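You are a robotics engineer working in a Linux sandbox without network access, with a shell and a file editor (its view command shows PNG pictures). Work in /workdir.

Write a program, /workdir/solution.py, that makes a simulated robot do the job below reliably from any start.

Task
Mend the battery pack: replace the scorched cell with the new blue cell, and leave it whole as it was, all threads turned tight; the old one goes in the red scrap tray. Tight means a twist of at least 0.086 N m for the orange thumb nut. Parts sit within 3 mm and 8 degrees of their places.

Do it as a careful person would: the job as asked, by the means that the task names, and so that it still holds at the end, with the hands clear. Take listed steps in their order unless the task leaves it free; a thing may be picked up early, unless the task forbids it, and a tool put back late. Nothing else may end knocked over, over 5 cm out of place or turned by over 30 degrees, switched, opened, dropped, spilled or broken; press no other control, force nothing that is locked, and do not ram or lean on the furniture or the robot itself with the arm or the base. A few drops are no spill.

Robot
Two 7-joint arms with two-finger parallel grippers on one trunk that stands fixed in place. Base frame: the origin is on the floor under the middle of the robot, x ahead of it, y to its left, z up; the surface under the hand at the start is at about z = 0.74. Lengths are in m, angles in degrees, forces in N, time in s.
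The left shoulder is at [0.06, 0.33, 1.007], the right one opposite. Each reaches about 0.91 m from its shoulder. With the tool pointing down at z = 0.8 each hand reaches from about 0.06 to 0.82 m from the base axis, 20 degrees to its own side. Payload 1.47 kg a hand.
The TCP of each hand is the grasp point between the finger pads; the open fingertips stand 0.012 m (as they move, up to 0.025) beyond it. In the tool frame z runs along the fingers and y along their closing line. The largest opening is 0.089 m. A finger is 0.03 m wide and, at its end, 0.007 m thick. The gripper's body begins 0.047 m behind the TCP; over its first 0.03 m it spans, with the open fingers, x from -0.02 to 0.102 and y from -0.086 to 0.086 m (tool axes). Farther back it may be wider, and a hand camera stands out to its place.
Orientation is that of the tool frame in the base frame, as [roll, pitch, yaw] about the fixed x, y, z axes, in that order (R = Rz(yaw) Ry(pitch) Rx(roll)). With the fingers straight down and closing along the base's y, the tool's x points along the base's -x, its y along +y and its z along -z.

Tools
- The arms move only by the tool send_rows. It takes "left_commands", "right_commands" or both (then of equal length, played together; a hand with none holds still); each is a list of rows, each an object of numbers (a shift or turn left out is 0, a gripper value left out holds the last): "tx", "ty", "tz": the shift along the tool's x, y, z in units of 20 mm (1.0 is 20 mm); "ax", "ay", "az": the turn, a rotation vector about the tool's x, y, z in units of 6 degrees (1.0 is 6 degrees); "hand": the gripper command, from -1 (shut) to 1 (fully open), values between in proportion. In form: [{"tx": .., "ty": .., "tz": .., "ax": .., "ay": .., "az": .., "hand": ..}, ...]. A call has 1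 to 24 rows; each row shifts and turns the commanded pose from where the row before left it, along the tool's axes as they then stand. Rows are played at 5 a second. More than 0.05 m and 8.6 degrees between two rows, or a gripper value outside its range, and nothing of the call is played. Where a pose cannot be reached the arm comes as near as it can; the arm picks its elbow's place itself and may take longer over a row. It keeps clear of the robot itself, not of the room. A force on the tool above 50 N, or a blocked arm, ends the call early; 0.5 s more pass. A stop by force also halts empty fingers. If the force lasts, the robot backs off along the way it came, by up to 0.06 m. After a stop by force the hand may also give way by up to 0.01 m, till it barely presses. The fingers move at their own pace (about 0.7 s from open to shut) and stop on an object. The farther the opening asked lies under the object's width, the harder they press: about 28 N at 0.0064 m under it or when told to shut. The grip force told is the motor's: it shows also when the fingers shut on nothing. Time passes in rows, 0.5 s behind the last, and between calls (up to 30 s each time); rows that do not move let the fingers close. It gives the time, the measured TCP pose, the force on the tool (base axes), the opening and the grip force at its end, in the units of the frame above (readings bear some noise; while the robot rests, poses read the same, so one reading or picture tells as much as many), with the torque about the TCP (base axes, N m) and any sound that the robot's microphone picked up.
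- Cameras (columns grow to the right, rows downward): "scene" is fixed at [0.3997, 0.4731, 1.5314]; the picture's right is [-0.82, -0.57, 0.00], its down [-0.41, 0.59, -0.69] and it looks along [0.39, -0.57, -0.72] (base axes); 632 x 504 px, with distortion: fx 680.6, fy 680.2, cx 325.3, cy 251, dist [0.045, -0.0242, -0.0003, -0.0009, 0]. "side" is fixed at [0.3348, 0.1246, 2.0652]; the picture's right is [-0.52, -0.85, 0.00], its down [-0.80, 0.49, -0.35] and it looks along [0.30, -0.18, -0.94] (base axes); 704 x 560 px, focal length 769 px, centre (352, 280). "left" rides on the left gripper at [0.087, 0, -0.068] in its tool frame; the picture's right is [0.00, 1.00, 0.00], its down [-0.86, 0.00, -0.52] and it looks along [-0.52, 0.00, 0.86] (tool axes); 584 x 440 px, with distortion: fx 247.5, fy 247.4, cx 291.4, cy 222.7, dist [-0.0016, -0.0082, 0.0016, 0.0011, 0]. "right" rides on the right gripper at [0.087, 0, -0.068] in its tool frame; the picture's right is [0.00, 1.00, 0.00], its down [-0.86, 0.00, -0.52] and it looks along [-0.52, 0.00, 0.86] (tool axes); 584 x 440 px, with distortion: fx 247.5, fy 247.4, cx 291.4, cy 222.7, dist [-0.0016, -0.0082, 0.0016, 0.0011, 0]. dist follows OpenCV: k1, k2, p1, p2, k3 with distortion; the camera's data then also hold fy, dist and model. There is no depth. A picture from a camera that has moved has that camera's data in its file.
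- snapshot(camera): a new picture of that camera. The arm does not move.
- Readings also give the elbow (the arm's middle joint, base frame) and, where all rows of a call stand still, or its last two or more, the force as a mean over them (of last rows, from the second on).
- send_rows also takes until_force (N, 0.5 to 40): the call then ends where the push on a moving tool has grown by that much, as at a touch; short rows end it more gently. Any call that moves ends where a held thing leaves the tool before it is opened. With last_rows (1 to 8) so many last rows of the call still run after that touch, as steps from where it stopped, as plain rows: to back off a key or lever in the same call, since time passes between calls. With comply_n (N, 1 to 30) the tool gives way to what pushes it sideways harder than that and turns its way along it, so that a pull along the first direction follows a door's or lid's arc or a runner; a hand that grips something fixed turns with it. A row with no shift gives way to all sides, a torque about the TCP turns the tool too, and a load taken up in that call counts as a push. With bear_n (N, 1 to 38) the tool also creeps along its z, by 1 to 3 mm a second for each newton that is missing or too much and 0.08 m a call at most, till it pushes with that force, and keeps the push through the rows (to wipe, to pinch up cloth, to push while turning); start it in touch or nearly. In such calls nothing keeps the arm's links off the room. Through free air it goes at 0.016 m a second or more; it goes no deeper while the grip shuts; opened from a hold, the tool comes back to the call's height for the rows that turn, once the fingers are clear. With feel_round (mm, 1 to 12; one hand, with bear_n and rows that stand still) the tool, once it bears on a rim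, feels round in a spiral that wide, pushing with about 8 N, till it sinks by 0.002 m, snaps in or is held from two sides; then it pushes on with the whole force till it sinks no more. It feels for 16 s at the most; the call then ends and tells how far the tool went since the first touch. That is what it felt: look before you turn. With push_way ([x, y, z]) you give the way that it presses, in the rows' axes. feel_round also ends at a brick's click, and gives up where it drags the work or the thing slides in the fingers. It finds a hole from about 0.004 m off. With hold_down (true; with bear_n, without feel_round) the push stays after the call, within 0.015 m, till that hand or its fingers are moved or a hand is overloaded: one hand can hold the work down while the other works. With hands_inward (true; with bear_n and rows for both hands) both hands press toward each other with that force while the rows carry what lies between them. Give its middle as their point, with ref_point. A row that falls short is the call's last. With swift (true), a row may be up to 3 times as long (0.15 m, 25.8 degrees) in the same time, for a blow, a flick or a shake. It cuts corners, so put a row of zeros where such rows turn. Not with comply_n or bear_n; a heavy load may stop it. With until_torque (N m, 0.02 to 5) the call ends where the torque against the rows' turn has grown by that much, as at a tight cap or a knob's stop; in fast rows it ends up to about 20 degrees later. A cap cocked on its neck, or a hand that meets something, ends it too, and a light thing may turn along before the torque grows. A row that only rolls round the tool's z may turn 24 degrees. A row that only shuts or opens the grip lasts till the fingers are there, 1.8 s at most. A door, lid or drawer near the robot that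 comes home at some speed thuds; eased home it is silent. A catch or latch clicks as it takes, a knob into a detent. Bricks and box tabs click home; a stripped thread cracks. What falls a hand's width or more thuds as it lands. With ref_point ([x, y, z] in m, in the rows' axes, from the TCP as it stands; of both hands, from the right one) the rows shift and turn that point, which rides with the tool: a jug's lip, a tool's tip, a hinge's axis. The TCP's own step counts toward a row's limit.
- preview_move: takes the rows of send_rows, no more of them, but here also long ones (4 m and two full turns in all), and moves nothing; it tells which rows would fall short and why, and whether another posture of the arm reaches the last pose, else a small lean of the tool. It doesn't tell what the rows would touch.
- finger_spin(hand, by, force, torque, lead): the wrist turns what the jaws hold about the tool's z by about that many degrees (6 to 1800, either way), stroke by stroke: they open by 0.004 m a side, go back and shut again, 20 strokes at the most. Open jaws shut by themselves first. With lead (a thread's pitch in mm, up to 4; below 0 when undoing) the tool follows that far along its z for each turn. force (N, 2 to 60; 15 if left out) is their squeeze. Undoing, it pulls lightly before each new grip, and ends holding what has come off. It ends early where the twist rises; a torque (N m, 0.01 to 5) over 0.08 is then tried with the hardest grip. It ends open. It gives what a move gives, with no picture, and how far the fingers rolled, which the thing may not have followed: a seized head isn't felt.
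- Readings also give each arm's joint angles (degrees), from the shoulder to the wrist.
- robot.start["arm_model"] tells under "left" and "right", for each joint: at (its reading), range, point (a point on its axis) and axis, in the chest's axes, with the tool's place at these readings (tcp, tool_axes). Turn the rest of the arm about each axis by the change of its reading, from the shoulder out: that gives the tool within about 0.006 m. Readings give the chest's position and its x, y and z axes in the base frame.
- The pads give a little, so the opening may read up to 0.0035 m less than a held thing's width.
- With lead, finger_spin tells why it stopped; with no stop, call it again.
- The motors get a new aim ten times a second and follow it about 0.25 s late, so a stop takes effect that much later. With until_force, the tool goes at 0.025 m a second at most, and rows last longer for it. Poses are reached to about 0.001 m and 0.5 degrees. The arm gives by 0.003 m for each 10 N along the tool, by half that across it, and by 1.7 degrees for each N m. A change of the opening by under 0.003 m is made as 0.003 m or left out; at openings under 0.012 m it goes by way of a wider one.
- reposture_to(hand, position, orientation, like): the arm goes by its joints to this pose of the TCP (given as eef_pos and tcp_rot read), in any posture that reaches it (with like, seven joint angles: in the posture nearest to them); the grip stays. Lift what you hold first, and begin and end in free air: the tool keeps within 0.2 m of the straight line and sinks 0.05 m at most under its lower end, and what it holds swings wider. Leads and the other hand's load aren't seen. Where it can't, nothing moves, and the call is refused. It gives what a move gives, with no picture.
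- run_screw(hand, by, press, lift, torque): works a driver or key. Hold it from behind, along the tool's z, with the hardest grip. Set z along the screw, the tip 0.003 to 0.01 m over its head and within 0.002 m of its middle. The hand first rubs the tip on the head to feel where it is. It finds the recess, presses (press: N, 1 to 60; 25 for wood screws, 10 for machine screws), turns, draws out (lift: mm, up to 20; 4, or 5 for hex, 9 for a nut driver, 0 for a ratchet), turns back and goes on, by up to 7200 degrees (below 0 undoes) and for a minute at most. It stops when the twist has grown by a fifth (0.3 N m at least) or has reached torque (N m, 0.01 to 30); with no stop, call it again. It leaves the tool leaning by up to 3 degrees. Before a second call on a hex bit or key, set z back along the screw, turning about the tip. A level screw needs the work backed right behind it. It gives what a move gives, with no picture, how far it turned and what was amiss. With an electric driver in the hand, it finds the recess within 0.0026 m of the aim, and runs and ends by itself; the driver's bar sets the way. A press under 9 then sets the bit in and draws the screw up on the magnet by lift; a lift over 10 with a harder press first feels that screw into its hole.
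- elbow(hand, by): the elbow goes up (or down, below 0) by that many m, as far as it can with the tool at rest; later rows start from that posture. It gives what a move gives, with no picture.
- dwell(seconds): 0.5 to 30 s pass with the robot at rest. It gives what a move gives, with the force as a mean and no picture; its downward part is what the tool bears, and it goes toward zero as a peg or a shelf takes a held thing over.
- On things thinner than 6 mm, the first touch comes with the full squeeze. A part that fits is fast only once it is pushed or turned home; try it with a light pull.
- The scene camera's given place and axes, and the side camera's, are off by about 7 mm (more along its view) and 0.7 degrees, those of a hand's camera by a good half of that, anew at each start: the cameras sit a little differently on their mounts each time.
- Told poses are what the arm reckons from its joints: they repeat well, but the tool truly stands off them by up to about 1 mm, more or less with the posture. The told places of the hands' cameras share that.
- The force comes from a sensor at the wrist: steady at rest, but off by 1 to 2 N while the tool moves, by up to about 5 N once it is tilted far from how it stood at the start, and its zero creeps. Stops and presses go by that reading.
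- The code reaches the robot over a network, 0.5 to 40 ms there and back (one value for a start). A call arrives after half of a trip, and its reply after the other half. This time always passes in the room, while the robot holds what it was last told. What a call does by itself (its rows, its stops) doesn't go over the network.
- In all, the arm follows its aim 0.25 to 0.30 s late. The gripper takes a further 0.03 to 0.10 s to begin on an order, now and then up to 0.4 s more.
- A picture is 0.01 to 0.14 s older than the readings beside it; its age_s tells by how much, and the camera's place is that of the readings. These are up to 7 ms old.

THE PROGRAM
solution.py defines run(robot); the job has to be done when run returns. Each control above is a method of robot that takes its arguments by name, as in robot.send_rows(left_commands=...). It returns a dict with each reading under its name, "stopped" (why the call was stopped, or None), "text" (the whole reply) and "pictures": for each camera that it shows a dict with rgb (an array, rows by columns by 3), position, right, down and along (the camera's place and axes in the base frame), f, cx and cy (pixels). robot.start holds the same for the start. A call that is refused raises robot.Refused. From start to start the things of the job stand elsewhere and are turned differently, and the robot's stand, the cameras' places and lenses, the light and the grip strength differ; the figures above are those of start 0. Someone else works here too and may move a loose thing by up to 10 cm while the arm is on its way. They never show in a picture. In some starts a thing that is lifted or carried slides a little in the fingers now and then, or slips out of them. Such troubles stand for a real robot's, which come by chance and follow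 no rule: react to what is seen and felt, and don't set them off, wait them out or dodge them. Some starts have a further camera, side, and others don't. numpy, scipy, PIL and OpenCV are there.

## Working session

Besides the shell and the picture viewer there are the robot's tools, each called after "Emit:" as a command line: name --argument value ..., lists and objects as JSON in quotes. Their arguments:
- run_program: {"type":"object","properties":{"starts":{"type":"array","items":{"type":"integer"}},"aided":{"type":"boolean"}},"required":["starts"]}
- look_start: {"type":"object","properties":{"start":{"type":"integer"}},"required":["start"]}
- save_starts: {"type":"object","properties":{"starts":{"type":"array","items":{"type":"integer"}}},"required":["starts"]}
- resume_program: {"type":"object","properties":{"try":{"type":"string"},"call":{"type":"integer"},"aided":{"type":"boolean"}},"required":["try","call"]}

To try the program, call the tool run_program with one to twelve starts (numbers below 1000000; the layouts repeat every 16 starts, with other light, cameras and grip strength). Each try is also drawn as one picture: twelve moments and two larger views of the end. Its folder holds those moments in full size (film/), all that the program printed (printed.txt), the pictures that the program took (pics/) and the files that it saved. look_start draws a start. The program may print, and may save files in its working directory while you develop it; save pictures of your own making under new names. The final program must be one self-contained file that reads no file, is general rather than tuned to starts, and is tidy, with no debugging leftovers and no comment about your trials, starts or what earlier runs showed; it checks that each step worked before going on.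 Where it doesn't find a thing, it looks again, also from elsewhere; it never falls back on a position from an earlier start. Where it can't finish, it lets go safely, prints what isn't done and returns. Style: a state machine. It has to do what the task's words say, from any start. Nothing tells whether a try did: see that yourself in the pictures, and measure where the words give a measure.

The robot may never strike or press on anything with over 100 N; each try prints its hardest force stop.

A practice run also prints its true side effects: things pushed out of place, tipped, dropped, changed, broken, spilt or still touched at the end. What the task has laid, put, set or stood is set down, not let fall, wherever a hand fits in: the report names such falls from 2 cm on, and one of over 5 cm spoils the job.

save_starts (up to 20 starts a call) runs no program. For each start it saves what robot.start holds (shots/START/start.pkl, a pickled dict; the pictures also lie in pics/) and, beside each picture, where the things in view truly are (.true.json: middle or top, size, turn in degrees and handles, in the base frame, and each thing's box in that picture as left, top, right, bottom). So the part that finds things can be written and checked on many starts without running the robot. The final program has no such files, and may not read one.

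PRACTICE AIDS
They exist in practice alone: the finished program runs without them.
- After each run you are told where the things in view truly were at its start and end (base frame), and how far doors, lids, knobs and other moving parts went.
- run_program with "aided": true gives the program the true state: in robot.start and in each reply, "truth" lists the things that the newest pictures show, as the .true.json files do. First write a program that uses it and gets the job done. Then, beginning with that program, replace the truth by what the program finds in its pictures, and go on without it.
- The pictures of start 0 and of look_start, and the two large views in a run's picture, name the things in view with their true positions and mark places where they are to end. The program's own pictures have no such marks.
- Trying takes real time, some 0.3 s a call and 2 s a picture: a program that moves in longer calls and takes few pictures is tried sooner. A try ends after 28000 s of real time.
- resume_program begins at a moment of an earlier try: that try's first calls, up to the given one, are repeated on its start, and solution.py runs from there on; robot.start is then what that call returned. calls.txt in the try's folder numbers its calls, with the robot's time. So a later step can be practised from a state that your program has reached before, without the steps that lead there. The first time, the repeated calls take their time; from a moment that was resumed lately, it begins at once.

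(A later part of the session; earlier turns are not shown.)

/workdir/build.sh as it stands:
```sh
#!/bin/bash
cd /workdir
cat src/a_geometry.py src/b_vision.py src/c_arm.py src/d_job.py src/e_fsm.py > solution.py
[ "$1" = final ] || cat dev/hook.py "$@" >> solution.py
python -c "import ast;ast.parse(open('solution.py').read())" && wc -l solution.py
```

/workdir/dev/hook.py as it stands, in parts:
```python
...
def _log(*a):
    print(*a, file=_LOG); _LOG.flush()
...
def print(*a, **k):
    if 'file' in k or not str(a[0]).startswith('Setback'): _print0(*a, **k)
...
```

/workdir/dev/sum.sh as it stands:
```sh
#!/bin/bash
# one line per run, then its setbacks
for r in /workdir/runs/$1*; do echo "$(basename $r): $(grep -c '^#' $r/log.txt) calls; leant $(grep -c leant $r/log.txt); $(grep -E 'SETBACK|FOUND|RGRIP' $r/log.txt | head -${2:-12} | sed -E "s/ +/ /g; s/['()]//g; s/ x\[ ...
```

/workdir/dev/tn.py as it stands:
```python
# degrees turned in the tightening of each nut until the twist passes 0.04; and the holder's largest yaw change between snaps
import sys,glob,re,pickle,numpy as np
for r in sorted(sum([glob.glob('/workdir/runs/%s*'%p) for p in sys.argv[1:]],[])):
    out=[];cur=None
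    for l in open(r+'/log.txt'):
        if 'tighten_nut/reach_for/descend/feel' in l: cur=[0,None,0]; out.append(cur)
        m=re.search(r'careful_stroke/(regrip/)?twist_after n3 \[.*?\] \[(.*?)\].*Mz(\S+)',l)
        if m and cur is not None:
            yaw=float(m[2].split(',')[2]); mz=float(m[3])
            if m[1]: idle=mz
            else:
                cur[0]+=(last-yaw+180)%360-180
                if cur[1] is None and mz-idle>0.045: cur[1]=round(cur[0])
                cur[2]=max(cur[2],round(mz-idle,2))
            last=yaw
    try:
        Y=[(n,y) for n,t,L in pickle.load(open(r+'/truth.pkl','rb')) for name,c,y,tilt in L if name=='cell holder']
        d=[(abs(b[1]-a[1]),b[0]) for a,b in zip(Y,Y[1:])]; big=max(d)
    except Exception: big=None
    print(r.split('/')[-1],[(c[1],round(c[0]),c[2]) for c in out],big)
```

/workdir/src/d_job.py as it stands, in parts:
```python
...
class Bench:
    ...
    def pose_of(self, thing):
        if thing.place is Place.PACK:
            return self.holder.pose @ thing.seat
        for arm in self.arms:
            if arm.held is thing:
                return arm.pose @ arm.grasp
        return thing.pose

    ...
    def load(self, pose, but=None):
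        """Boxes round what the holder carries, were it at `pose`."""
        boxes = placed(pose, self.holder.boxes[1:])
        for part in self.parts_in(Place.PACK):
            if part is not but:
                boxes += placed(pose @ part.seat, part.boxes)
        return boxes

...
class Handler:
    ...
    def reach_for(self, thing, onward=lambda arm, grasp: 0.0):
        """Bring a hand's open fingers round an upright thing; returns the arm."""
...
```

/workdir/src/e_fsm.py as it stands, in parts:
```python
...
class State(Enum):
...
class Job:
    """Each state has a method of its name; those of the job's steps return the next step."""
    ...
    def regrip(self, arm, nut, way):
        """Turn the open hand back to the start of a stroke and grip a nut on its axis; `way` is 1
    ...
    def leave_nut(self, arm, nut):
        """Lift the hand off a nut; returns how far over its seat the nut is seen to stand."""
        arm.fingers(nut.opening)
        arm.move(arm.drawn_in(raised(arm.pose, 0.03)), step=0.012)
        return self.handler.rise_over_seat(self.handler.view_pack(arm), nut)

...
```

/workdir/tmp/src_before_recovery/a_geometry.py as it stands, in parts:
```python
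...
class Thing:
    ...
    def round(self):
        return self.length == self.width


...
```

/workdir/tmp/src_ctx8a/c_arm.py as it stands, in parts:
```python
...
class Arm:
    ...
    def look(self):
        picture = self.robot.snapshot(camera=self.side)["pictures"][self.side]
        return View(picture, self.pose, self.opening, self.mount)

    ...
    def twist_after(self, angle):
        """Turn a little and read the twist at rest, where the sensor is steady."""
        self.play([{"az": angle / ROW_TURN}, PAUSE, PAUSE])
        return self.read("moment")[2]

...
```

Emit:
run_program --starts '[107,112,113,114,115,116,117,118,119,120,121,123]' --aided true

```text
start 107: the program ran to its end; ended at 975 s after 661 calls; force stops 0; side effects: none; picture: runs/044_start107/film.png
truly, at the start (base frame, m): cell holder middle [0.642, 0.032, 0.795], turned -82.0 degrees; blue cell middle [0.678, 0.343, 0.776], turned -102.0 degrees; pack cover middle [0.642, 0.032, 0.796], turned -82.0 degrees; orange thumb nut middle [0.632, 0.098, 0.846], turned -82.0 degrees; orange thumb nut middle [0.652, -0.034, 0.846], turned -82.0 degrees; red scrap tray top [0.736, -0.142, 0.744], turned -97.0 degrees; pack parts tray middle [0.708, 0.31, 0.748], turned -91.0 degrees
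truly, at the end (base frame, m): cell holder middle [0.643, 0.029, 0.795], turned -84.0 degrees; blue cell middle [0.646, 0.005, 0.788], turned -86.0 degrees; pack cover middle [0.643, 0.028, 0.796], turned -84.0 degrees; orange thumb nut middle [0.636, 0.095, 0.846], turned -167.0 degrees; orange thumb nut middle [0.651, -0.038, 0.846], turned 141.0 degrees; scorched cell middle [0.714, -0.169, 0.776], turned -30.0 degrees; red scrap tray top [0.736, -0.142, 0.744], turned -97.0 degrees
A thumb nut is tight, at 0.130 N m.
A thumb nut is tight, at 0.120 N m.
The pack is mended and the scorched cell is in the scrap tray.
calls [661, 90]

start 112: the program ran to its end; ended at 971 s after 657 calls; force stops 0; side effects: none; picture: runs/044_start112/film.png
truly, at the start (base frame, m): cell holder middle [0.644, -0.048, 0.795], turned -123.0 degrees; blue cell middle [0.71, 0.163, 0.776], turned 50.0 degrees; pack cover middle [0.644, -0.048, 0.796], turned -123.0 degrees; orange thumb nut middle [0.681, 0.008, 0.846], turned -123.0 degrees; orange thumb nut middle [0.607, -0.104, 0.846], turned -123.0 degrees; red scrap tray top [0.804, -0.228, 0.744], turned -97.0 degrees
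truly, at the end (base frame, m): cell holder middle [0.643, -0.047, 0.795], turned -124.0 degrees; blue cell middle [0.63, -0.066, 0.788], turned -135.0 degrees; pack cover middle [0.643, -0.047, 0.796], turned -124.0 degrees; orange thumb nut middle [0.681, 0.009, 0.846], turned -179.0 degrees; orange thumb nut middle [0.606, -0.102, 0.846], turned 51.0 degrees; scorched cell middle [0.787, -0.225, 0.776], turned 180.0 degrees; red scrap tray top [0.804, -0.228, 0.744], turned -97.0 degrees
A thumb nut is tight, at 0.120 N m.
A thumb nut is tight, at 0.120 N m.
The pack is mended and the scorched cell is in the scrap tray.
calls [657, 93]

start 113: the program ran to its end; ended at 939 s after 648 calls; force stops 0; side effects: none; picture: runs/044_start113/film.png
truly, at the start (base frame, m): cell holder middle [0.535, -0.096, 0.795], turned -56.0 degrees; blue cell middle [0.641, 0.099, 0.776], turned -23.0 degrees; pack cover middle [0.535, -0.096, 0.796], turned -56.0 degrees; orange thumb nut middle [0.497, -0.041, 0.846], turned -56.0 degrees; orange thumb nut middle [0.572, -0.151, 0.846], turned -56.0 degrees; red scrap tray top [0.662, -0.282, 0.744], turned -122.0 degrees; red scrap tray middle [0.662, -0.282, 0.752], turned -122.0 degrees; pack parts tray middle [0.657, 0.184, 0.748], turned -91.0 degrees
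truly, at the end (base frame, m): cell holder middle [0.534, -0.096, 0.795], turned -56.0 degrees; blue cell middle [0.534, -0.096, 0.788], turned -56.0 degrees; blue cell middle [0.547, -0.116, 0.788], turned 44.0 degrees; blue cell middle [0.56, -0.134, 0.788], turned -56.0 degrees; contact board middle [0.535, -0.097, 0.826], turned -56.0 degrees; pack cover middle [0.535, -0.095, 0.796], turned -56.0 degrees; orange thumb nut middle [0.497, -0.041, 0.846], turned -170.0 degrees; orange thumb nut middle [0.572, -0.152, 0.846], turned 160.0 degrees; scorched cell middle [0.662, -0.281, 0.776], turned -30.0 degrees; red scrap tray top [0.662, -0.282, 0.744], turned -122.0 degrees; yellow plug middle [0.476, 0.584, 0.746], turned -90.0 degrees
A thumb nut is tight, at 0.110 N m.
A thumb nut is tight, at 0.120 N m.
The pack is mended and the scorched cell is in the scrap tray.
calls [648, 93]

start 114: the program ran to its end; ended at 972 s after 664 calls; force stops 0; side effects: none; picture: runs/044_start114/film.png
truly, at the start (base frame, m): cell holder middle [0.604, 0.016, 0.795], turned -107.0 degrees; blue cell middle [0.721, 0.227, 0.776], turned -110.0 degrees; pack cover middle [0.604, 0.016, 0.796], turned -107.0 degrees; orange thumb nut middle [0.623, 0.08, 0.846], turned -107.0 degrees; orange thumb nut middle [0.584, -0.048, 0.846], turned -107.0 degrees; red scrap tray top [0.719, -0.171, 0.744], turned -54.0 degrees; red scrap tray middle [0.719, -0.171, 0.752], turned -54.0 degrees; pack parts tray middle [0.699, 0.253, 0.748], turned -85.0 degrees
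truly, at the end (base frame, m): cell holder middle [0.603, 0.014, 0.795], turned -107.0 degrees; blue cell middle [0.596, -0.008, 0.788], turned 171.0 degrees; pack cover middle [0.603, 0.013, 0.796], turned -107.0 degrees; orange thumb nut middle [0.623, 0.078, 0.846], turned 167.0 degrees; orange thumb nut middle [0.584, -0.05, 0.846], turned 138.0 degrees; scorched cell middle [0.721, -0.171, 0.776], turned 180.0 degrees; red scrap tray top [0.719, -0.171, 0.744], turned -54.0 degrees
A thumb nut is tight, at 0.110 N m.
A thumb nut is tight, at 0.110 N m.
The pack is mended and the scorched cell is in the scrap tray.
calls [664, 90]

start 115: the program ran to its end; ended at 906 s after 629 calls; force stops 0; side effects: none; picture: runs/044_start115/film.png
truly, at the start (base frame, m): cell holder middle [0.617, -0.107, 0.795], turned -85.0 degrees; blue cell middle [0.567, 0.094, 0.776], turned -36.0 degrees; pack cover middle [0.617, -0.107, 0.796], turned -85.0 degrees; orange thumb nut middle [0.611, -0.04, 0.846], turned -85.0 degrees; orange thumb nut middle [0.623, -0.173, 0.846], turned -85.0 degrees; red scrap tray top [0.629, -0.283, 0.744], turned -101.0 degrees; pack parts tray middle [0.602, 0.152, 0.748], turned -94.0 degrees; red scrap tray middle [0.629, -0.283, 0.752], turned -101.0 degrees
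truly, at the end (base frame, m): cell holder middle [0.618, -0.108, 0.795], turned -87.0 degrees; blue cell middle [0.62, -0.131, 0.788], turned -5.0 degrees; pack cover middle [0.618, -0.108, 0.796], turned -86.0 degrees; orange thumb nut middle [0.614, -0.041, 0.846], turned 144.0 degrees; orange thumb nut middle [0.622, -0.175, 0.846], turned 137.0 degrees; scorched cell middle [0.629, -0.282, 0.776], turned -30.0 degrees; red scrap tray top [0.629, -0.283, 0.744], turned -101.0 degrees; red scrap tray middle [0.629, -0.283, 0.752], turned -101.0 degrees
A thumb nut is tight, at 0.110 N m.
A thumb nut is tight, at 0.110 N m.
The pack is mended and the scorched cell is in the scrap tray.
calls [629, 90]

start 116: the program ran to its end; ended at 932 s after 642 calls; force stops 0; side effects: none; picture: runs/044_start116/film.png
truly, at the start (base frame, m): cell holder middle [0.631, 0.134, 0.795], turned -102.0 degrees; blue cell middle [0.484, 0.253, 0.772], turned -30.0 degrees; pack cover middle [0.631, 0.134, 0.796], turned -102.0 degrees; orange thumb nut middle [0.646, 0.2, 0.846], turned -102.0 degrees; orange thumb nut middle [0.617, 0.069, 0.846], turned -102.0 degrees; red scrap tray top [0.615, -0.041, 0.744], turned -86.0 degrees; red scrap tray middle [0.615, -0.041, 0.752], turned -86.0 degrees; pack parts tray middle [0.598, 0.363, 0.748], turned -102.0 degrees
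truly, at the end (base frame, m): cell holder middle [0.631, 0.134, 0.795], turned -102.0 degrees; blue cell middle [0.627, 0.111, 0.788], turned 168.0 degrees; pack cover middle [0.631, 0.134, 0.796], turned -102.0 degrees; orange thumb nut middle [0.645, 0.199, 0.846], turned -101.0 degrees; orange thumb nut middle [0.617, 0.068, 0.846], turned 176.0 degrees; scorched cell middle [0.614, -0.041, 0.776], turned -143.0 degrees; red scrap tray top [0.615, -0.041, 0.744], turned -86.0 degrees; orange workshop t-shirt middle [0.609, -0.388, 0.776], its own corners (two of the hem, then the upper outer ends) [[0.614, -0.308, 0.742], [0.632, -0.384, 0.741], [0.511, -0.405, 0.741], [0.682, -0.328, 0.743]], the middle of its top edge [0.557, -0.479, 0.742], 17% lying open; pack parts tray middle [0.598, 0.363, 0.748], turned -102.0 degrees
A thumb nut is tight, at 0.130 N m.
A thumb nut is tight, at 0.110 N m.
The pack is mended and the scorched cell is in the scrap tray.
calls [642, 90]

start 117: the program ran to its end; ended at 988 s after 652 calls; force stops 0; side effects: none; picture: runs/044_start117/film.png
truly, at the start (base frame, m): cell holder middle [0.655, 0.03, 0.795], turned -76.0 degrees; blue cell middle [0.659, 0.298, 0.776], turned 66.0 degrees; pack cover middle [0.655, 0.03, 0.796], turned -76.0 degrees; orange thumb nut middle [0.638, 0.095, 0.846], turned -76.0 degrees; orange thumb nut middle [0.671, -0.035, 0.846], turned -76.0 degrees; red scrap tray top [0.699, -0.167, 0.744], turned -95.0 degrees
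truly, at the end (base frame, m): cell holder middle [0.654, 0.028, 0.795], turned -75.0 degrees; blue cell middle [0.66, 0.006, 0.788], turned 92.0 degrees; pack cover middle [0.655, 0.028, 0.796], turned -75.0 degrees; orange thumb nut middle [0.637, 0.093, 0.846], turned -134.0 degrees; orange thumb nut middle [0.672, -0.036, 0.846], turned 136.0 degrees; scorched cell middle [0.698, -0.167, 0.776], turned -30.0 degrees; red scrap tray top [0.699, -0.167, 0.744], turned -95.0 degrees
A thumb nut is tight, at 0.120 N m.
A thumb nut is tight, at 0.120 N m.
The pack is mended and the scorched cell is in the scrap tray.
calls [652, 90]

start 118: the program ran to its end; ended at 959 s after 654 calls; force stops 0; side effects: none; picture: runs/044_start118/film.png
truly, at the start (base frame, m): cell holder middle [0.571, -0.032, 0.795], turned -128.0 degrees; blue cell middle [0.675, 0.17, 0.776], turned 161.0 degrees; pack cover middle [0.571, -0.032, 0.796], turned -128.0 degrees; orange thumb nut middle [0.612, 0.021, 0.846], turned -128.0 degrees; orange thumb nut middle [0.529, -0.084, 0.846], turned -128.0 degrees; red scrap tray top [0.677, -0.228, 0.744], turned -111.0 degrees; pack parts tray middle [0.648, 0.209, 0.748], turned -97.0 degrees; red scrap tray middle [0.677, -0.228, 0.752], turned -111.0 degrees
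truly, at the end (base frame, m): cell holder middle [0.572, -0.03, 0.795], turned -129.0 degrees; blue cell middle [0.557, -0.048, 0.788], turned 13.0 degrees; pack cover middle [0.572, -0.029, 0.796], turned -130.0 degrees; orange thumb nut middle [0.614, 0.022, 0.846], turned 157.0 degrees; orange thumb nut middle [0.529, -0.081, 0.846], turned 84.0 degrees; scorched cell middle [0.676, -0.228, 0.776], turned -30.0 degrees; red scrap tray top [0.677, -0.228, 0.744], turned -111.0 degrees
A thumb nut is tight, at 0.110 N m.
A thumb nut is tight, at 0.110 N m.
The pack is mended and the scorched cell is in the scrap tray.
calls [654, 90]

start 119: the program ran to its end; ended at 1027 s after 693 calls; force stops 0; side effects: none; picture: runs/044_start119/film.png
truly, at the start (base frame, m): cell holder middle [0.516, -0.059, 0.795], turned -91.0 degrees; blue cell middle [0.568, 0.15, 0.776], turned 28.0 degrees; pack cover middle [0.516, -0.059, 0.796], turned -91.0 degrees; orange thumb nut middle [0.517, 0.008, 0.846], turned -91.0 degrees; orange thumb nut middle [0.515, -0.126, 0.846], turned -91.0 degrees; red scrap tray top [0.62, -0.245, 0.744], turned -113.0 degrees; red scrap tray middle [0.62, -0.245, 0.752], turned -113.0 degrees; pack parts tray middle [0.609, 0.222, 0.748], turned -90.0 degrees; orange workshop t-shirt middle [0.609, -0.538, 0.776], its own corners (two of the hem, then the upper outer ends) [[0.614, -0.458, 0.742], [0.632, -0.534, 0.741], [0.511, -0.555, 0.741], [0.682, -0.478, 0.743]], the middle of its top edge [0.557, -0.629, 0.742], 17% lying open
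truly, at the end (base frame, m): cell holder middle [0.516, -0.059, 0.795], turned -91.0 degrees; blue cell middle [0.516, -0.082, 0.788], turned -97.0 degrees; pack cover middle [0.516, -0.058, 0.796], turned -91.0 degrees; orange thumb nut middle [0.517, 0.008, 0.846], turned -133.0 degrees; orange thumb nut middle [0.515, -0.126, 0.846], turned 118.0 degrees; scorched cell middle [0.62, -0.245, 0.776], turned -30.0 degrees; red scrap tray top [0.62, -0.245, 0.744], turned -113.0 degrees; pack parts tray middle [0.609, 0.222, 0.748], turned -90.0 degrees; red scrap tray middle [0.62, -0.245, 0.752], turned -113.0 degrees; orange workshop t-shirt middle [0.609, -0.538, 0.776], its own corners (two of the hem, then the upper outer ends) [[0.614, -0.458, 0.742], [0.632, -0.534, 0.741], [0.511, -0.555, 0.741], [0.682, -0.478, 0.743]], the middle of its top edge [0.557, -0.629, 0.742], 17% lying open
A thumb nut is tight, at 0.110 N m.
A thumb nut is tight, at 0.110 N m.
The pack is mended and the scorched cell is in the scrap tray.
calls [693, 97]

start 120: the program ran to its end; ended at 926 s after 641 calls; force stops 0; side effects: none; picture: runs/044_start120/film.png
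truly, at the start (base frame, m): cell holder middle [0.577, 0.087, 0.795], turned -99.0 degrees; blue cell middle [0.574, 0.304, 0.776], turned -140.0 degrees; pack cover middle [0.577, 0.087, 0.796], turned -99.0 degrees; orange thumb nut middle [0.587, 0.154, 0.846], turned -99.0 degrees; orange thumb nut middle [0.567, 0.021, 0.846], turned -99.0 degrees; red scrap tray top [0.603, -0.098, 0.744], turned 139.0 degrees; pack parts tray middle [0.606, 0.319, 0.748], turned -93.0 degrees; red scrap tray middle [0.603, -0.098, 0.752], turned 139.0 degrees
truly, at the end (base frame, m): cell holder middle [0.577, 0.09, 0.795], turned -98.0 degrees; blue cell middle [0.574, 0.067, 0.788], turned 65.0 degrees; pack cover middle [0.577, 0.089, 0.796], turned -97.0 degrees; orange thumb nut middle [0.586, 0.156, 0.846], turned -158.0 degrees; orange thumb nut middle [0.569, 0.023, 0.846], turned -161.0 degrees; scorched cell middle [0.603, -0.097, 0.776], turned -30.0 degrees; red scrap tray top [0.603, -0.098, 0.744], turned 139.0 degrees; orange workshop t-shirt middle [0.609, -0.438, 0.776], its own corners (two of the hem, then the upper outer ends) [[0.614, -0.358, 0.742], [0.632, -0.434, 0.741], [0.511, -0.455, 0.741], [0.682, -0.378, 0.743]], the middle of its top edge [0.557, -0.529, 0.742], 17% lying open; pack parts tray middle [0.606, 0.319, 0.748], turned -93.0 degrees
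A thumb nut is tight, at 0.110 N m.
A thumb nut is tight, at 0.110 N m.
The pack is mended and the scorched cell is in the scrap tray.
calls [641, 90]

start 121: the program ran to its end; ended at 904 s after 647 calls; force stops 0; side effects: none; picture: runs/044_start121/film.png
truly, at the start (base frame, m): cell holder middle [0.581, -0.068, 0.795], turned -100.0 degrees; blue cell middle [0.622, 0.064, 0.776], turned -71.0 degrees; pack cover middle [0.581, -0.068, 0.796], turned -100.0 degrees; orange thumb nut middle [0.592, -0.002, 0.846], turned -100.0 degrees; orange thumb nut middle [0.569, -0.134, 0.846], turned -100.0 degrees; red scrap tray top [0.694, -0.251, 0.744], turned -85.0 degrees; pack parts tray middle [0.654, 0.16, 0.748], turned -90.0 degrees
truly, at the end (base frame, m): cell holder middle [0.58, -0.069, 0.795], turned -101.0 degrees; blue cell middle [0.576, -0.092, 0.788], turned -41.0 degrees; pack cover middle [0.581, -0.069, 0.796], turned -101.0 degrees; orange thumb nut middle [0.593, -0.003, 0.846], turned 109.0 degrees; orange thumb nut middle [0.568, -0.135, 0.846], turned 132.0 degrees; scorched cell middle [0.695, -0.25, 0.776], turned -30.0 degrees; red scrap tray top [0.694, -0.251, 0.744], turned -85.0 degrees; yellow patch lead middle [0.37, 0.608, 0.742]; yellow plug middle [0.477, 0.584, 0.746], turned -90.0 degrees
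A thumb nut is tight, at 0.110 N m.
A thumb nut is tight, at 0.120 N m.
The pack is mended and the scorched cell is in the scrap tray.
calls [647, 90]

start 123: the program ran to its end; ended at 1128 s after 740 calls; force stops 0; side effects: none; picture: runs/044_start123/film.png
truly, at the start (base frame, m): cell holder middle [0.642, 0.032, 0.795], turned -82.0 degrees; blue cell middle [0.678, 0.343, 0.776], turned -102.0 degrees; pack cover middle [0.642, 0.032, 0.796], turned -82.0 degrees; orange thumb nut middle [0.632, 0.098, 0.846], turned -82.0 degrees; orange thumb nut middle [0.652, -0.035, 0.846], turned -82.0 degrees; red scrap tray top [0.736, -0.142, 0.744], turned -97.0 degrees; red scrap tray middle [0.736, -0.142, 0.752], turned -97.0 degrees
truly, at the end (base frame, m): cell holder middle [0.646, 0.03, 0.795], turned -84.0 degrees; blue cell middle [0.649, 0.007, 0.788], turned -67.0 degrees; pack cover middle [0.647, 0.029, 0.796], turned -83.0 degrees; orange thumb nut middle [0.639, 0.097, 0.846], turned -167.0 degrees; orange thumb nut middle [0.654, -0.036, 0.846], turned 67.0 degrees; scorched cell middle [0.714, -0.169, 0.776], turned -30.0 degrees; red scrap tray top [0.736, -0.142, 0.744], turned -97.0 degrees
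A thumb nut is tight, at 0.110 N m.
A thumb nut is tight, at 0.110 N m.
The pack is mended and the scorched cell is in the scrap tray.
calls [740, 116]
```

```bash
cd /workdir && dev/sum.sh 044 14 | grep '!!'; grep -h "fit scrap tray 2" runs/044_*/log.txt | awk '{printf "%s ", $6}'; echo; python dev/tn.py 044 | cut -c1-220 | head -30
```

```text
044_start119: 693 calls; leant 0; !! the contact board cant be gripped in the usual way where it stands; RGRIP contact board left p 0 heading -151;
044_start123: 740 calls; leant 0; !! the thumb nut isnt standing where it was; FOUND thumb nut ASKEW, err [-0.03 -0.43 -0.03] tilt 90 true tilt 90,; RGRIP thumb nut right p 0 heading 125; FOUND thumb nut ASKEW, err [-0.13 -0.86 -0.04] tilt 90 true tilt 90,; RGRIP thumb nut right p 60 heading -2;
0.95 1.00 0.98 1.00 0.67 0.88 0.72 0.93 0.88 0.98 0.99 0.92 
044_start107 [(260, 320, 0.14), (270, 303, 0.13)] (1.0, 646)
044_start112 [(250, 301, 0.15), (260, 284, 0.15)] (1.0, 198)
044_start113 [(260, 296, 0.15), (269, 299, 0.14)] (1.0, 575)
044_start114 [(260, 326, 0.13), (270, 324, 0.15)] (1.0, 649)
044_start115 [(260, 284, 0.17), (260, 293, 0.12)] (1.0, 616)
044_start116 [(260, 281, 0.15), (270, 312, 0.12)] (1.0, 433)
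044_start117 [(270, 306, 0.13), (270, 309, 0.13)] (1.0, 116)
044_start118 [(280, 322, 0.13), (260, 299, 0.13)] (1.0, 510)
044_start119 [(260, 305, 0.13), (240, 306, 0.14)] (1.0, 470)
044_start120 [(260, 299, 0.13), (270, 288, 0.18)] (1.0, 624)
044_start121 [(260, 308, 0.11), (270, 332, 0.14)] (1.0, 634)
044_start123 [(270, 297, 0.12), (260, 284, 0.14)] (1.0, 725)
```

```bash
cd /workdir && grep -E "tighten_nut/careful_stroke.*twist_after" runs/044_start121/log.txt | sed -E 's/.*careful_stroke\/(regrip)?.*Mz(\S+) .*/\1\2/' | tr '\n' ' '; echo; grep -nE "SETBACK|RGRIP|fit (contact|cover)|set_down/let_go/fingers" runs/044_start119/log.txt | cut -c1-190
```

```text
regrip-0.02 -0.03 -0.03 -0.02 -0.03 -0.02 -0.01 -0.02 -0.02 -0.03 -0.03 -0.03 -0.03 -0.03 -0.04 -0.03 -0.03 -0.02 -0.01 -0.02 -0.04 -0.03 -0.02 -0.01 regrip-0.01 -0.04 0.0 0.07 0.05 0.09 0.08 0.1 0.09 0.06 0.07 0.07 0.1 0.08 0.07 0.05 0.02 0.07 0.09 0.1 regrip-0.01 -0.01 -0.01 -0.04 -0.03 -0.01 -0.02 -0.04 -0.03 -0.02 -0.04 -0.02 -0.03 -0.04 -0.01 -0.02 -0.01 -0.01 -0.04 -0.04 -0.03 -0.01 -0.03 0.0 regrip-0.01 0.0 0.02 0.01 0.05 0.06 0.05 0.13 0.12 0.09 0.07 0.06 0.07 0.03 0.03 0.07 0.09 0.07 0.08 0.07 0.04 0.02 0.07 0.07 0.09 0.11 
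166:#121 t199 l undo_nut/park/set_down/let_go/fingers n1 [0.3672, 0.0475, 0.768] [-179.9, -0.1, -150.1]  F[0.0, -0.3, 0.4] Mz0.0 w0.0333 g0.1   q=50,12,-7,140,3,27,-110 ey=0.25
257:#203 t326 r undo_nut/park/set_down/let_go/fingers n1 [0.3671, -0.1607, 0.7688] [-179.8, -0.1, 150.0]  F[-0.1, -0.5, -0.1] Mz0.0 w0.0333 g0.0   q=1,2,27,153,-3,24,-118 ey=-0.31
293:#227 t359 r lift_cover/park/set_down/let_go/fingers n1 [0.3525, -0.0637, 0.8145] [179.9, -0.8, 29.9]  F[0.4, -0.7, 0.0] Mz0.0 w0.0619 g0.1   q=0,1,41,144,-2,33,14 ey=-0.29
296:   fit cover 1 sup 0.94 vis 1.00 [351.9 -64.  740. ] yaw -150.2 TRUE-ERR [-1.06 -0.04 -0.01] yaw -0.2 tilt 0
328:#250 t387 r lift_board/park/set_down/let_go/fingers n1 [0.4009, -0.24, 0.7678] [179.6, 0.2, 30.1]  F[0.2, -0.6, 0.0] Mz0.01 w0.0459 g0.1   q=-11,3,25,153,-4,23,-11 ey=-0.32
331:   fit contact board 1 sup 1.00 vis 1.00 [ 400.9 -240.6  740. ] yaw -149.8 TRUE-ERR [-0.13  0.39 -0.  ] yaw 0.2 tilt 0
375:#281 t431 r scrap_cell/set_down/let_go/fingers n1 [0.6203, -0.245, 0.8073] [179.9, -0.2, 149.8]  F[0.2, -0.3, 0.0] Mz0.01 w0.04 g0.0   q=-11,31,23,103,-16,47,-130 ey=-0.35
424:   fit contact board 1 sup 0.97 vis 1.00 [ 400.5 -240.   740. ] yaw -149.8 TRUE-ERR [-0.45  0.98 -0.  ] yaw 0.2 tilt 0
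428:   fit contact board 2 sup 0.00 vis 1.00 [ 400.5 -240.   740. ] yaw -149.8 TRUE-ERR [  2.53 -59.05  -0.  ] yaw 1.2 tilt 0
433:   fit contact board 1 sup 0.00 vis 1.00 [ 400.5 -240.   740. ] yaw -149.8 TRUE-ERR [  2.55 -59.02  -0.  ] yaw 1.2 tilt 0
434:   fit contact board 1 sup 0.96 vis 1.00 [ 397.8 -180.8  740. ] yaw -150.9 TRUE-ERR [-0.16  0.2  -0.01] yaw 0.1 tilt 0
435:!!!! SETBACK the contact board can't be gripped in the usual way where it stands
436:   RGRIP contact board left cost 0.32 span 0.026 top [-0.  0.  1.] pitch 0 heading -151 in thing [-41.   0.  27.]
464:#346 t550 l right_part/park/set_down/let_go/fingers n1 [0.3883, 0.1453, 0.7666] [180.0, 0.3, -154.7]  F[-0.5, -0.4, 0.4] Mz0.02 w0.0459 g0.1   q=5,7,22,148,-7,24,-119 ey=0.30
467:   fit contact board 1 sup 1.00 vis 0.82 [351.3 127.6 740. ] yaw -154.7 TRUE-ERR [ 0.35 -0.4  -0.  ] yaw 0.3 tilt 0
472:   fit contact board 1 sup 0.89 vis 1.00 [351.1 127.6 740. ] yaw -154.7 TRUE-ERR [ 0.08 -0.41  0.01] yaw 0.3 tilt 0
476:   fit contact board 2 sup 0.88 vis 1.00 [351.2 127.5 740. ] yaw -154.6 TRUE-ERR [ 0.16 -0.47  0.03] yaw 0.4 tilt 0
516:   fit cover 1 sup 0.92 vis 0.94 [352.2 -63.6 740. ] yaw -150.2 TRUE-ERR [-0.84  0.45 -0.02] yaw -0.2 tilt 0
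520:   fit cover 2 sup 0.91 vis 1.00 [352.  -63.9 740. ] yaw -150.2 TRUE-ERR [-0.99  0.13 -0.03] yaw -0.2 tilt 0
```

```bash
cd /workdir && cat dev/tn.py; for r in runs/04[14]_*; do echo -n "$(basename $r | cut -c10-):$(grep -E 'tighten_nut/careful_stroke/regrip/grip/fingers' $r/log.txt | head -1 | sed -E 's/.* w(\S+) g(\S+).*/\2/') "; done; echo; python - <<'EOF'
import pickle,glob
d=pickle.load(open(sorted(glob.glob('/workdir/runs/044_start121/snap08*'))[-1],'rb'))
print([t for t in d['truth'] if 'nut' in t['name']][0]); print(d['state']['text'][-700:])
EOF
grep -n "tighten_nut" runs/044_start121/log.txt | head -1 | cut -c1-100; grep -n "SNAP.*check" runs/044_start121/log.txt | head -1
```

```text
# degrees turned in the tightening of each nut until the twist passes 0.04; and the holder's largest yaw change between snaps
import sys,glob,re,pickle,numpy as np
for r in sorted(sum([glob.glob('/workdir/runs/%s*'%p) for p in sys.argv[1:]],[])):
    out=[];cur=None
    for l in open(r+'/log.txt'):
        if 'tighten_nut/reach_for/descend/feel' in l: cur=[0,None,0]; out.append(cur)
        m=re.search(r'careful_stroke/(regrip/)?twist_after n3 \[.*?\] \[(.*?)\].*Mz(\S+)',l)
        if m and cur is not None:
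            yaw=float(m[2].split(',')[2]); mz=float(m[3])
            if m[1]: idle=mz
            else:
                cur[0]+=(last-yaw+180)%360-180
                if cur[1] is None and mz-idle>0.045: cur[1]=round(cur[0])
                cur[2]=max(cur[2],round(mz-idle,2))
            last=yaw
    try:
        Y=[(n,y) for n,t,L in pickle.load(open(r+'/truth.pkl','rb')) for name,c,y,tilt in L if name=='cell holder']
        d=[(abs(b[1]-a[1]),b[0]) for a,b in zip(Y,Y[1:])]; big=max(d)
    except Exception: big=None
    print(r.split('/')[-1],[(c[1],round(c[0]),c[2]) for c in out],big)
63:28.3 64:28.0 65:28.1 66:27.7 67:27.2 68:28.6 69:28.1 70:27.9 71:28.1 72:27.4 73:27.8 74:28.0 107:27.5 112:28.2 113:28.3 114:27.6 115:27.8 116:27.6 117:27.7 118:27.9 119:28.0 120:27.7 121:27.6 123:27.6 
{'name': 'orange thumb nut', 'centre': [0.593, -0.003, 0.846], 'size': [0.018, 0.018, 0.02], 'yaw': 109.0, 'tilt': 0, 'foot_top_z': [0.836, 0.856]}
, 0.1, -149.8]
left_contact_force: [0.3, -0.2, 0.6]
left_moment: [0.03, 0.03, 0.01]
left_gripper_width: 0.0888
left_grip_force: 0.0
left_joint angles: [6.0, -41.7, -4.1, 136.8, -2.7, 84.6, -146.6]
left_elbow: [-0.0939, 0.35, 1.261]
right_eef_pos: [0.5083, -0.055, 0.9193]
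right_tcp_rot: [-179.8, 0.0, 79.4]
right_contact_force: [0.3, 0.2, 0.2]
right_moment: [-0.03, 0.03, -0.01]
right_gripper_width: 0.0888
right_grip_force: 0.0
right_joint angles: [33.6, 13.3, -2.3, 108.4, 0.8, 58.5, -48.5]
right_elbow: [0.16, -0.2659, 1.2799]
right joints allow a turn about the tool's z of: [230.0, -130.0]
chest position: [0.0002, -0.0001, 1.0068]
chest axes: [[1.0, 0.0, 0.0], [0.0, 1.0, 0.0], [0.0, 0.0, 1.0]]
660:#501 t738 r tighten_nut/reach_for/fingers n1 [0.5076, -0.0562, 0.9198] [-179.9, 0.0, -99.6]  F[0
814:#639 SNAP 85 check/search/spot_in/look_from/look
```

```bash
cd /workdir && cat > tmp/o_probe.py <<'EOF'

SAVE = False
def _yaws(job, arm, nut):
    arm.look()
    p = job.bench.pose_of(nut)[:3, 3]
    ns = [t for t in _TRUTH if 'thumb nut' in t['name'] and np.linalg.norm(np.array(t['centre'][:2]) - p[:2]) < 0.02]
    hs = [t for t in _TRUTH if t['name'] == 'cell holder']
    return (ns[0]['yaw'] if ns else np.nan), (hs[0]['yaw'] if hs else np.nan)
def _probe(job, nut, way, steps, label):
    arm = job.handler.reach_for(nut)
    grip = job.handler.grip; idle = []
    def g(*a):
        idle.extend(arm.twist_after(0.0) for _ in range(15)); grip(*a)
    job.handler.grip = g; job.regrip(arm, nut, way); del job.handler.grip
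    n0, h0 = _yaws(job, arm, nut); out = []
    for i in range(steps):
        m = [arm.twist_after(way * 1.5)] + [arm.twist_after(0.0) for _ in range(5)]
        n, h = _yaws(job, arm, nut)
        out.append('%d/%d/%d' % (round(1000 * way * (np.mean(m) - np.mean(idle))), -way * ((n - n0 - h + h0 + 180) % 360 - 180), -way * (h - h0)))
    _log('PROBE', label, 'idle %.3f sd %.3f' % (np.mean(idle), np.std(idle)), ' '.join(out))
    job.leave_nut(arm, nut)
_undo, _check, _done = Job.undo_nut, Job.check, []
def undo_nut(self):
    if not _done:
        _done.append(1); _probe(self, self.bench.nuts[0], -1, 24, 'initial undo')
    return _undo(self)
def check(self):
    _probe(self, self.bench.nuts[0], -1, 24, 'final undo'); _probe(self, self.bench.nuts[1], 1, 24, 'final further')
    return State.DONE
Job.undo_nut, Job.check = undo_nut, check
EOF
./build.sh tmp/o_probe.py
```

```text
2191 solution.py
```

Emit:
run_program --starts '[121,67]' --aided true

```text
start 121: the program ran to its end; ended at 1472 s after 1223 calls; force stops 0; side effects: none; picture: runs/045_start121/film.png
truly, at the start (base frame, m): cell holder middle [0.581, -0.068, 0.795], turned -100.0 degrees; blue cell middle [0.622, 0.064, 0.776], turned -71.0 degrees; pack cover middle [0.581, -0.068, 0.796], turned -100.0 degrees; orange thumb nut middle [0.592, -0.002, 0.846], turned -100.0 degrees; orange thumb nut middle [0.569, -0.134, 0.846], turned -100.0 degrees; red scrap tray top [0.694, -0.251, 0.744], turned -85.0 degrees; pack parts tray middle [0.654, 0.16, 0.748], turned -90.0 degrees
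truly, at the end (base frame, m): cell holder middle [0.576, -0.067, 0.795], turned -104.0 degrees; blue cell middle [0.571, -0.089, 0.788], turned -29.0 degrees; pack cover middle [0.576, -0.068, 0.796], turned -103.0 degrees; orange thumb nut middle [0.592, -0.002, 0.846], turned -138.0 degrees; orange thumb nut middle [0.561, -0.132, 0.846], turned 118.0 degrees; scorched cell middle [0.694, -0.251, 0.776], turned -30.0 degrees; red scrap tray top [0.694, -0.251, 0.744], turned -85.0 degrees; pack parts tray middle [0.654, 0.16, 0.748], turned -90.0 degrees; red scrap tray middle [0.694, -0.251, 0.752], turned -85.0 degrees; yellow patch lead middle [0.37, 0.608, 0.742]; yellow plug middle [0.477, 0.584, 0.746], turned -90.0 degrees; battery pack leaflet middle [0.929, -0.128, 0.873], turned -88.0 degrees
A thumb nut is tight, at 0.120 N m.
A thumb nut is tight, at 0.120 N m.
The pack is mended and the scorched cell is in the scrap tray.
calls [1223, 172]

start 67: the program ran to its end; ended at 1519 s after 1229 calls; force stops 0; side effects: none; picture: runs/045_start67/film.png
truly, at the start (base frame, m): cell holder middle [0.617, -0.107, 0.795], turned -85.0 degrees; blue cell middle [0.567, 0.094, 0.776], turned -36.0 degrees; pack cover middle [0.617, -0.107, 0.796], turned -85.0 degrees; orange thumb nut middle [0.611, -0.04, 0.846], turned -85.0 degrees; orange thumb nut middle [0.623, -0.173, 0.846], turned -85.0 degrees; red scrap tray top [0.629, -0.283, 0.744], turned -101.0 degrees; red scrap tray middle [0.629, -0.283, 0.752], turned -101.0 degrees; orange workshop t-shirt middle [0.609, -0.588, 0.776], its own corners (two of the hem, then the upper outer ends) [[0.614, -0.508, 0.742], [0.632, -0.584, 0.741], [0.511, -0.605, 0.741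], [0.682, -0.528, 0.743]], the middle of its top edge [0.557, -0.679, 0.742], 17% lying open; pack parts tray middle [0.602, 0.152, 0.748], turned -94.0 degrees
truly, at the end (base frame, m): cell holder middle [0.616, -0.107, 0.795], turned -87.0 degrees; blue cell middle [0.618, -0.13, 0.788], turned -12.0 degrees; pack cover middle [0.617, -0.108, 0.796], turned -87.0 degrees; orange thumb nut middle [0.612, -0.04, 0.846], turned -136.0 degrees; orange thumb nut middle [0.62, -0.174, 0.846], turned 165.0 degrees; scorched cell middle [0.629, -0.282, 0.776], turned -30.0 degrees; red scrap tray top [0.629, -0.283, 0.744], turned -101.0 degrees; red scrap tray middle [0.629, -0.283, 0.752], turned -101.0 degrees; battery pack leaflet middle [0.852, -0.069, 0.873], turned -88.0 degrees; pack parts tray middle [0.602, 0.152, 0.748], turned -94.0 degrees
A thumb nut is tight, at 0.110 N m.
A thumb nut is tight, at 0.130 N m.
The pack is mended and the scorched cell is in the scrap tray.
calls [1229, 172]
```

```bash
cd /workdir && grep -h PROBE runs/045_*/log.txt
```

```text
PROBE initial undo idle -0.005 sd 0.006 -10/1/0 12/3/0 17/4/0 12/6/0 15/7/0 19/9/0 20/10/0 10/12/0 9/13/0 14/15/0 12/16/0 -1/18/0 12/19/0 9/21/0 4/22/0 19/24/0 5/26/0 15/27/0 22/28/0 5/30/0 7/31/0 19/33/0 22/34/0 10/35/0
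PROBE final undo idle -0.031 sd 0.002 23/1/0 9/3/0 13/4/0 18/5/0 18/7/0 14/8/0 14/10/0 3/11/0 6/13/0 19/14/0 16/16/0 21/17/0 11/19/0 14/20/0 21/22/0 21/23/0 16/25/0 6/26/0 11/28/0 14/29/0 6/31/0 1/32/0 16/34/0 11/35/0
PROBE final further idle -0.029 sd 0.003 54/0/0 59/1/0 37/1/0 22/1/0 19/2/0 17/2/0 5/2/0 30/2/0 14/2/0 57/3/0 42/3/0 75/3/0 44/4/0 44/4/0 59/5/0 54/5/0 55/6/0 57/6/0 75/6/0 64/7/0 55/6/1 55/6/1 60/7/0 49/7/1
PROBE initial undo idle 0.005 sd 0.005 0/2/-1 15/3/-1 9/5/-1 4/6/-1 4/8/-1 20/9/-1 19/11/-1 4/12/-1 2/14/-1 5/15/-1 10/17/-1 4/18/-1 -1/20/-1 9/22/-1 7/23/-1 22/24/0 2/26/0 14/28/0 20/29/0 14/31/0 5/33/0 7/34/0 -6/37/-1 7/39/-1
PROBE final undo idle -0.002 sd 0.005 33/2/0 30/3/0 18/5/0 25/6/0 18/8/0 23/9/0 1/11/0 8/13/0 -4/14/0 18/16/0 10/18/0 8/19/0 -5/21/0 13/22/0 15/24/0 18/26/0 18/27/0 16/29/0 6/31/0 6/32/0 16/34/0 8/35/0 10/37/0 11/39/0
PROBE final further idle -0.011 sd 0.002 59/1/0 49/1/0 22/1/0 31/1/0 1/1/0 11/2/0 14/2/0 17/2/0 37/2/0 71/3/0 41/3/0 49/3/0 54/3/1 62/3/1 59/3/1 57/4/1 61/4/1 84/5/1 67/5/1 71/5/1 69/5/1 26/5/1 14/6/1 37/6/1
```

```bash
cd /workdir && ls dev tmp | tr '\n' ' ' | cut -c1-1500; echo; grep -l "finger_spin\|until_torque" runs/*/solution.py | tr '\n' ' '; echo; for f in $(grep -l "finger_spin\|until_torque" runs/*/solution.py | head -12); do d=$(dirname $f); echo "== $d"; grep -n "finger_spin\|until_torque" $f | cut -c1-170 | head -4; done
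```

```text
dev: ba.py ba2.py col.py drop.py e1.py e10.py e11.py e2.py e3.py e4.py e5.py e6.py e7.py e8.py e9.py fk.py fo.py fs.py ft.py held.py hook.py lg.sh lib0.py lib1.py mont.py ov.py ps.py rec.sh rg.py st.py sub.py sum.sh sv.py sy.py td.py tl.py tn.py tt.py tv.py tw.py v0.py walls.py  tmp: a.png a.py b.py ba_cam.pkl ba_tool.pkl c27.txt c28.txt ft_after.txt ft_before.txt g.py m.png m1.png margins.py o1.py o_probe.py ps_after.txt ps_before.txt s1.txt s2.txt sc0.png sc1.png sc2.png sc3.png src_before_recovery src_ctx5 src_ctx6 src_ctx7 src_ctx8a src_pre_tidy_d t.py tidy_d.py tray.py v1.png v1.py x.py z.png 

runs/002_start7/solution.py runs/003_start1/solution.py runs/010_start7/solution.py runs/011_start7/solution.py runs/012_start7/solution.py runs/015_start7/solution.py runs/016_start2/solution.py runs/016_start3/solution.py runs/016_start6/solution.py runs/016_start7/solution.py runs/019_start3/solution.py runs/020_start11/solution.py runs/020_start13/solution.py runs/020_start3/solution.py runs/020_start6/solution.py runs/020_start7/solution.py runs/020_start9/solution.py runs/021_start11/solution.py runs/021_start13/solution.py runs/023_start11/solution.py runs/024_start11/solution.py 
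== runs/002_start7
74:    r = b.call('finger_spin', hand=h, by=-1800, lead=-1.0); print(r['text']); b.show(h)
== runs/003_start1
66:    r = b.call('finger_spin', hand=h, by=-360, lead=-1.0); txt(r); b.show(h)
68:    r = b.call('finger_spin', hand=h, by=-1800, lead=-1.0); txt(r); b.show(h)
== runs/010_start7
82:        r=a.send(a.roll_rows(240, 0.0008*240/360), until_torque=0.05); a.show('turn'); print(T('nut','holder'))
== runs/011_start7
84:    r=b.call('finger_spin', hand='right', by=90, force=60, torque=0.2); a.show(); print(T('nut','holder'))
== runs/012_start7
88:        r=a.send([dict(az=rate/6)]*12, until_torque=thr)
== runs/015_start7
1251:            if arm.roll(self.STROKE, feed=advance, until_torque=self.SEATING_TORQUE):
1267:            stops += bool(arm.roll(72.0, step=3.0, until_torque=self.FINAL_TORQUE))
== runs/016_start2
1258:            if arm.roll(self.STROKE, feed=advance, until_torque=self.SEATING_TORQUE):
1274:            stops += bool(arm.roll(72.0, step=3.0, until_torque=self.FINAL_TORQUE))
== runs/016_start3
1258:            if arm.roll(self.STROKE, feed=advance, until_torque=self.SEATING_TORQUE):
1274:            stops += bool(arm.roll(72.0, step=3.0, until_torque=self.FINAL_TORQUE))
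== runs/016_start6
1258:            if arm.roll(self.STROKE, feed=advance, until_torque=self.SEATING_TORQUE):
1274:            stops += bool(arm.roll(72.0, step=3.0, until_torque=self.FINAL_TORQUE))
== runs/016_start7
1258:            if arm.roll(self.STROKE, feed=advance, until_torque=self.SEATING_TORQUE):
1274:            stops += bool(arm.roll(72.0, step=3.0, until_torque=self.FINAL_TORQUE))
== runs/019_start3
1258:            if arm.roll(self.STROKE, feed=advance, until_torque=self.SEATING_TORQUE):
1274:            stops += bool(arm.roll(72.0, step=3.0, until_torque=self.FINAL_TORQUE))
== runs/020_start11
1267:            if arm.roll(self.STROKE, feed=advance, until_torque=self.SEATING_TORQUE):
1283:            stops += bool(arm.roll(72.0, step=3.0, until_torque=self.FINAL_TORQUE))
```

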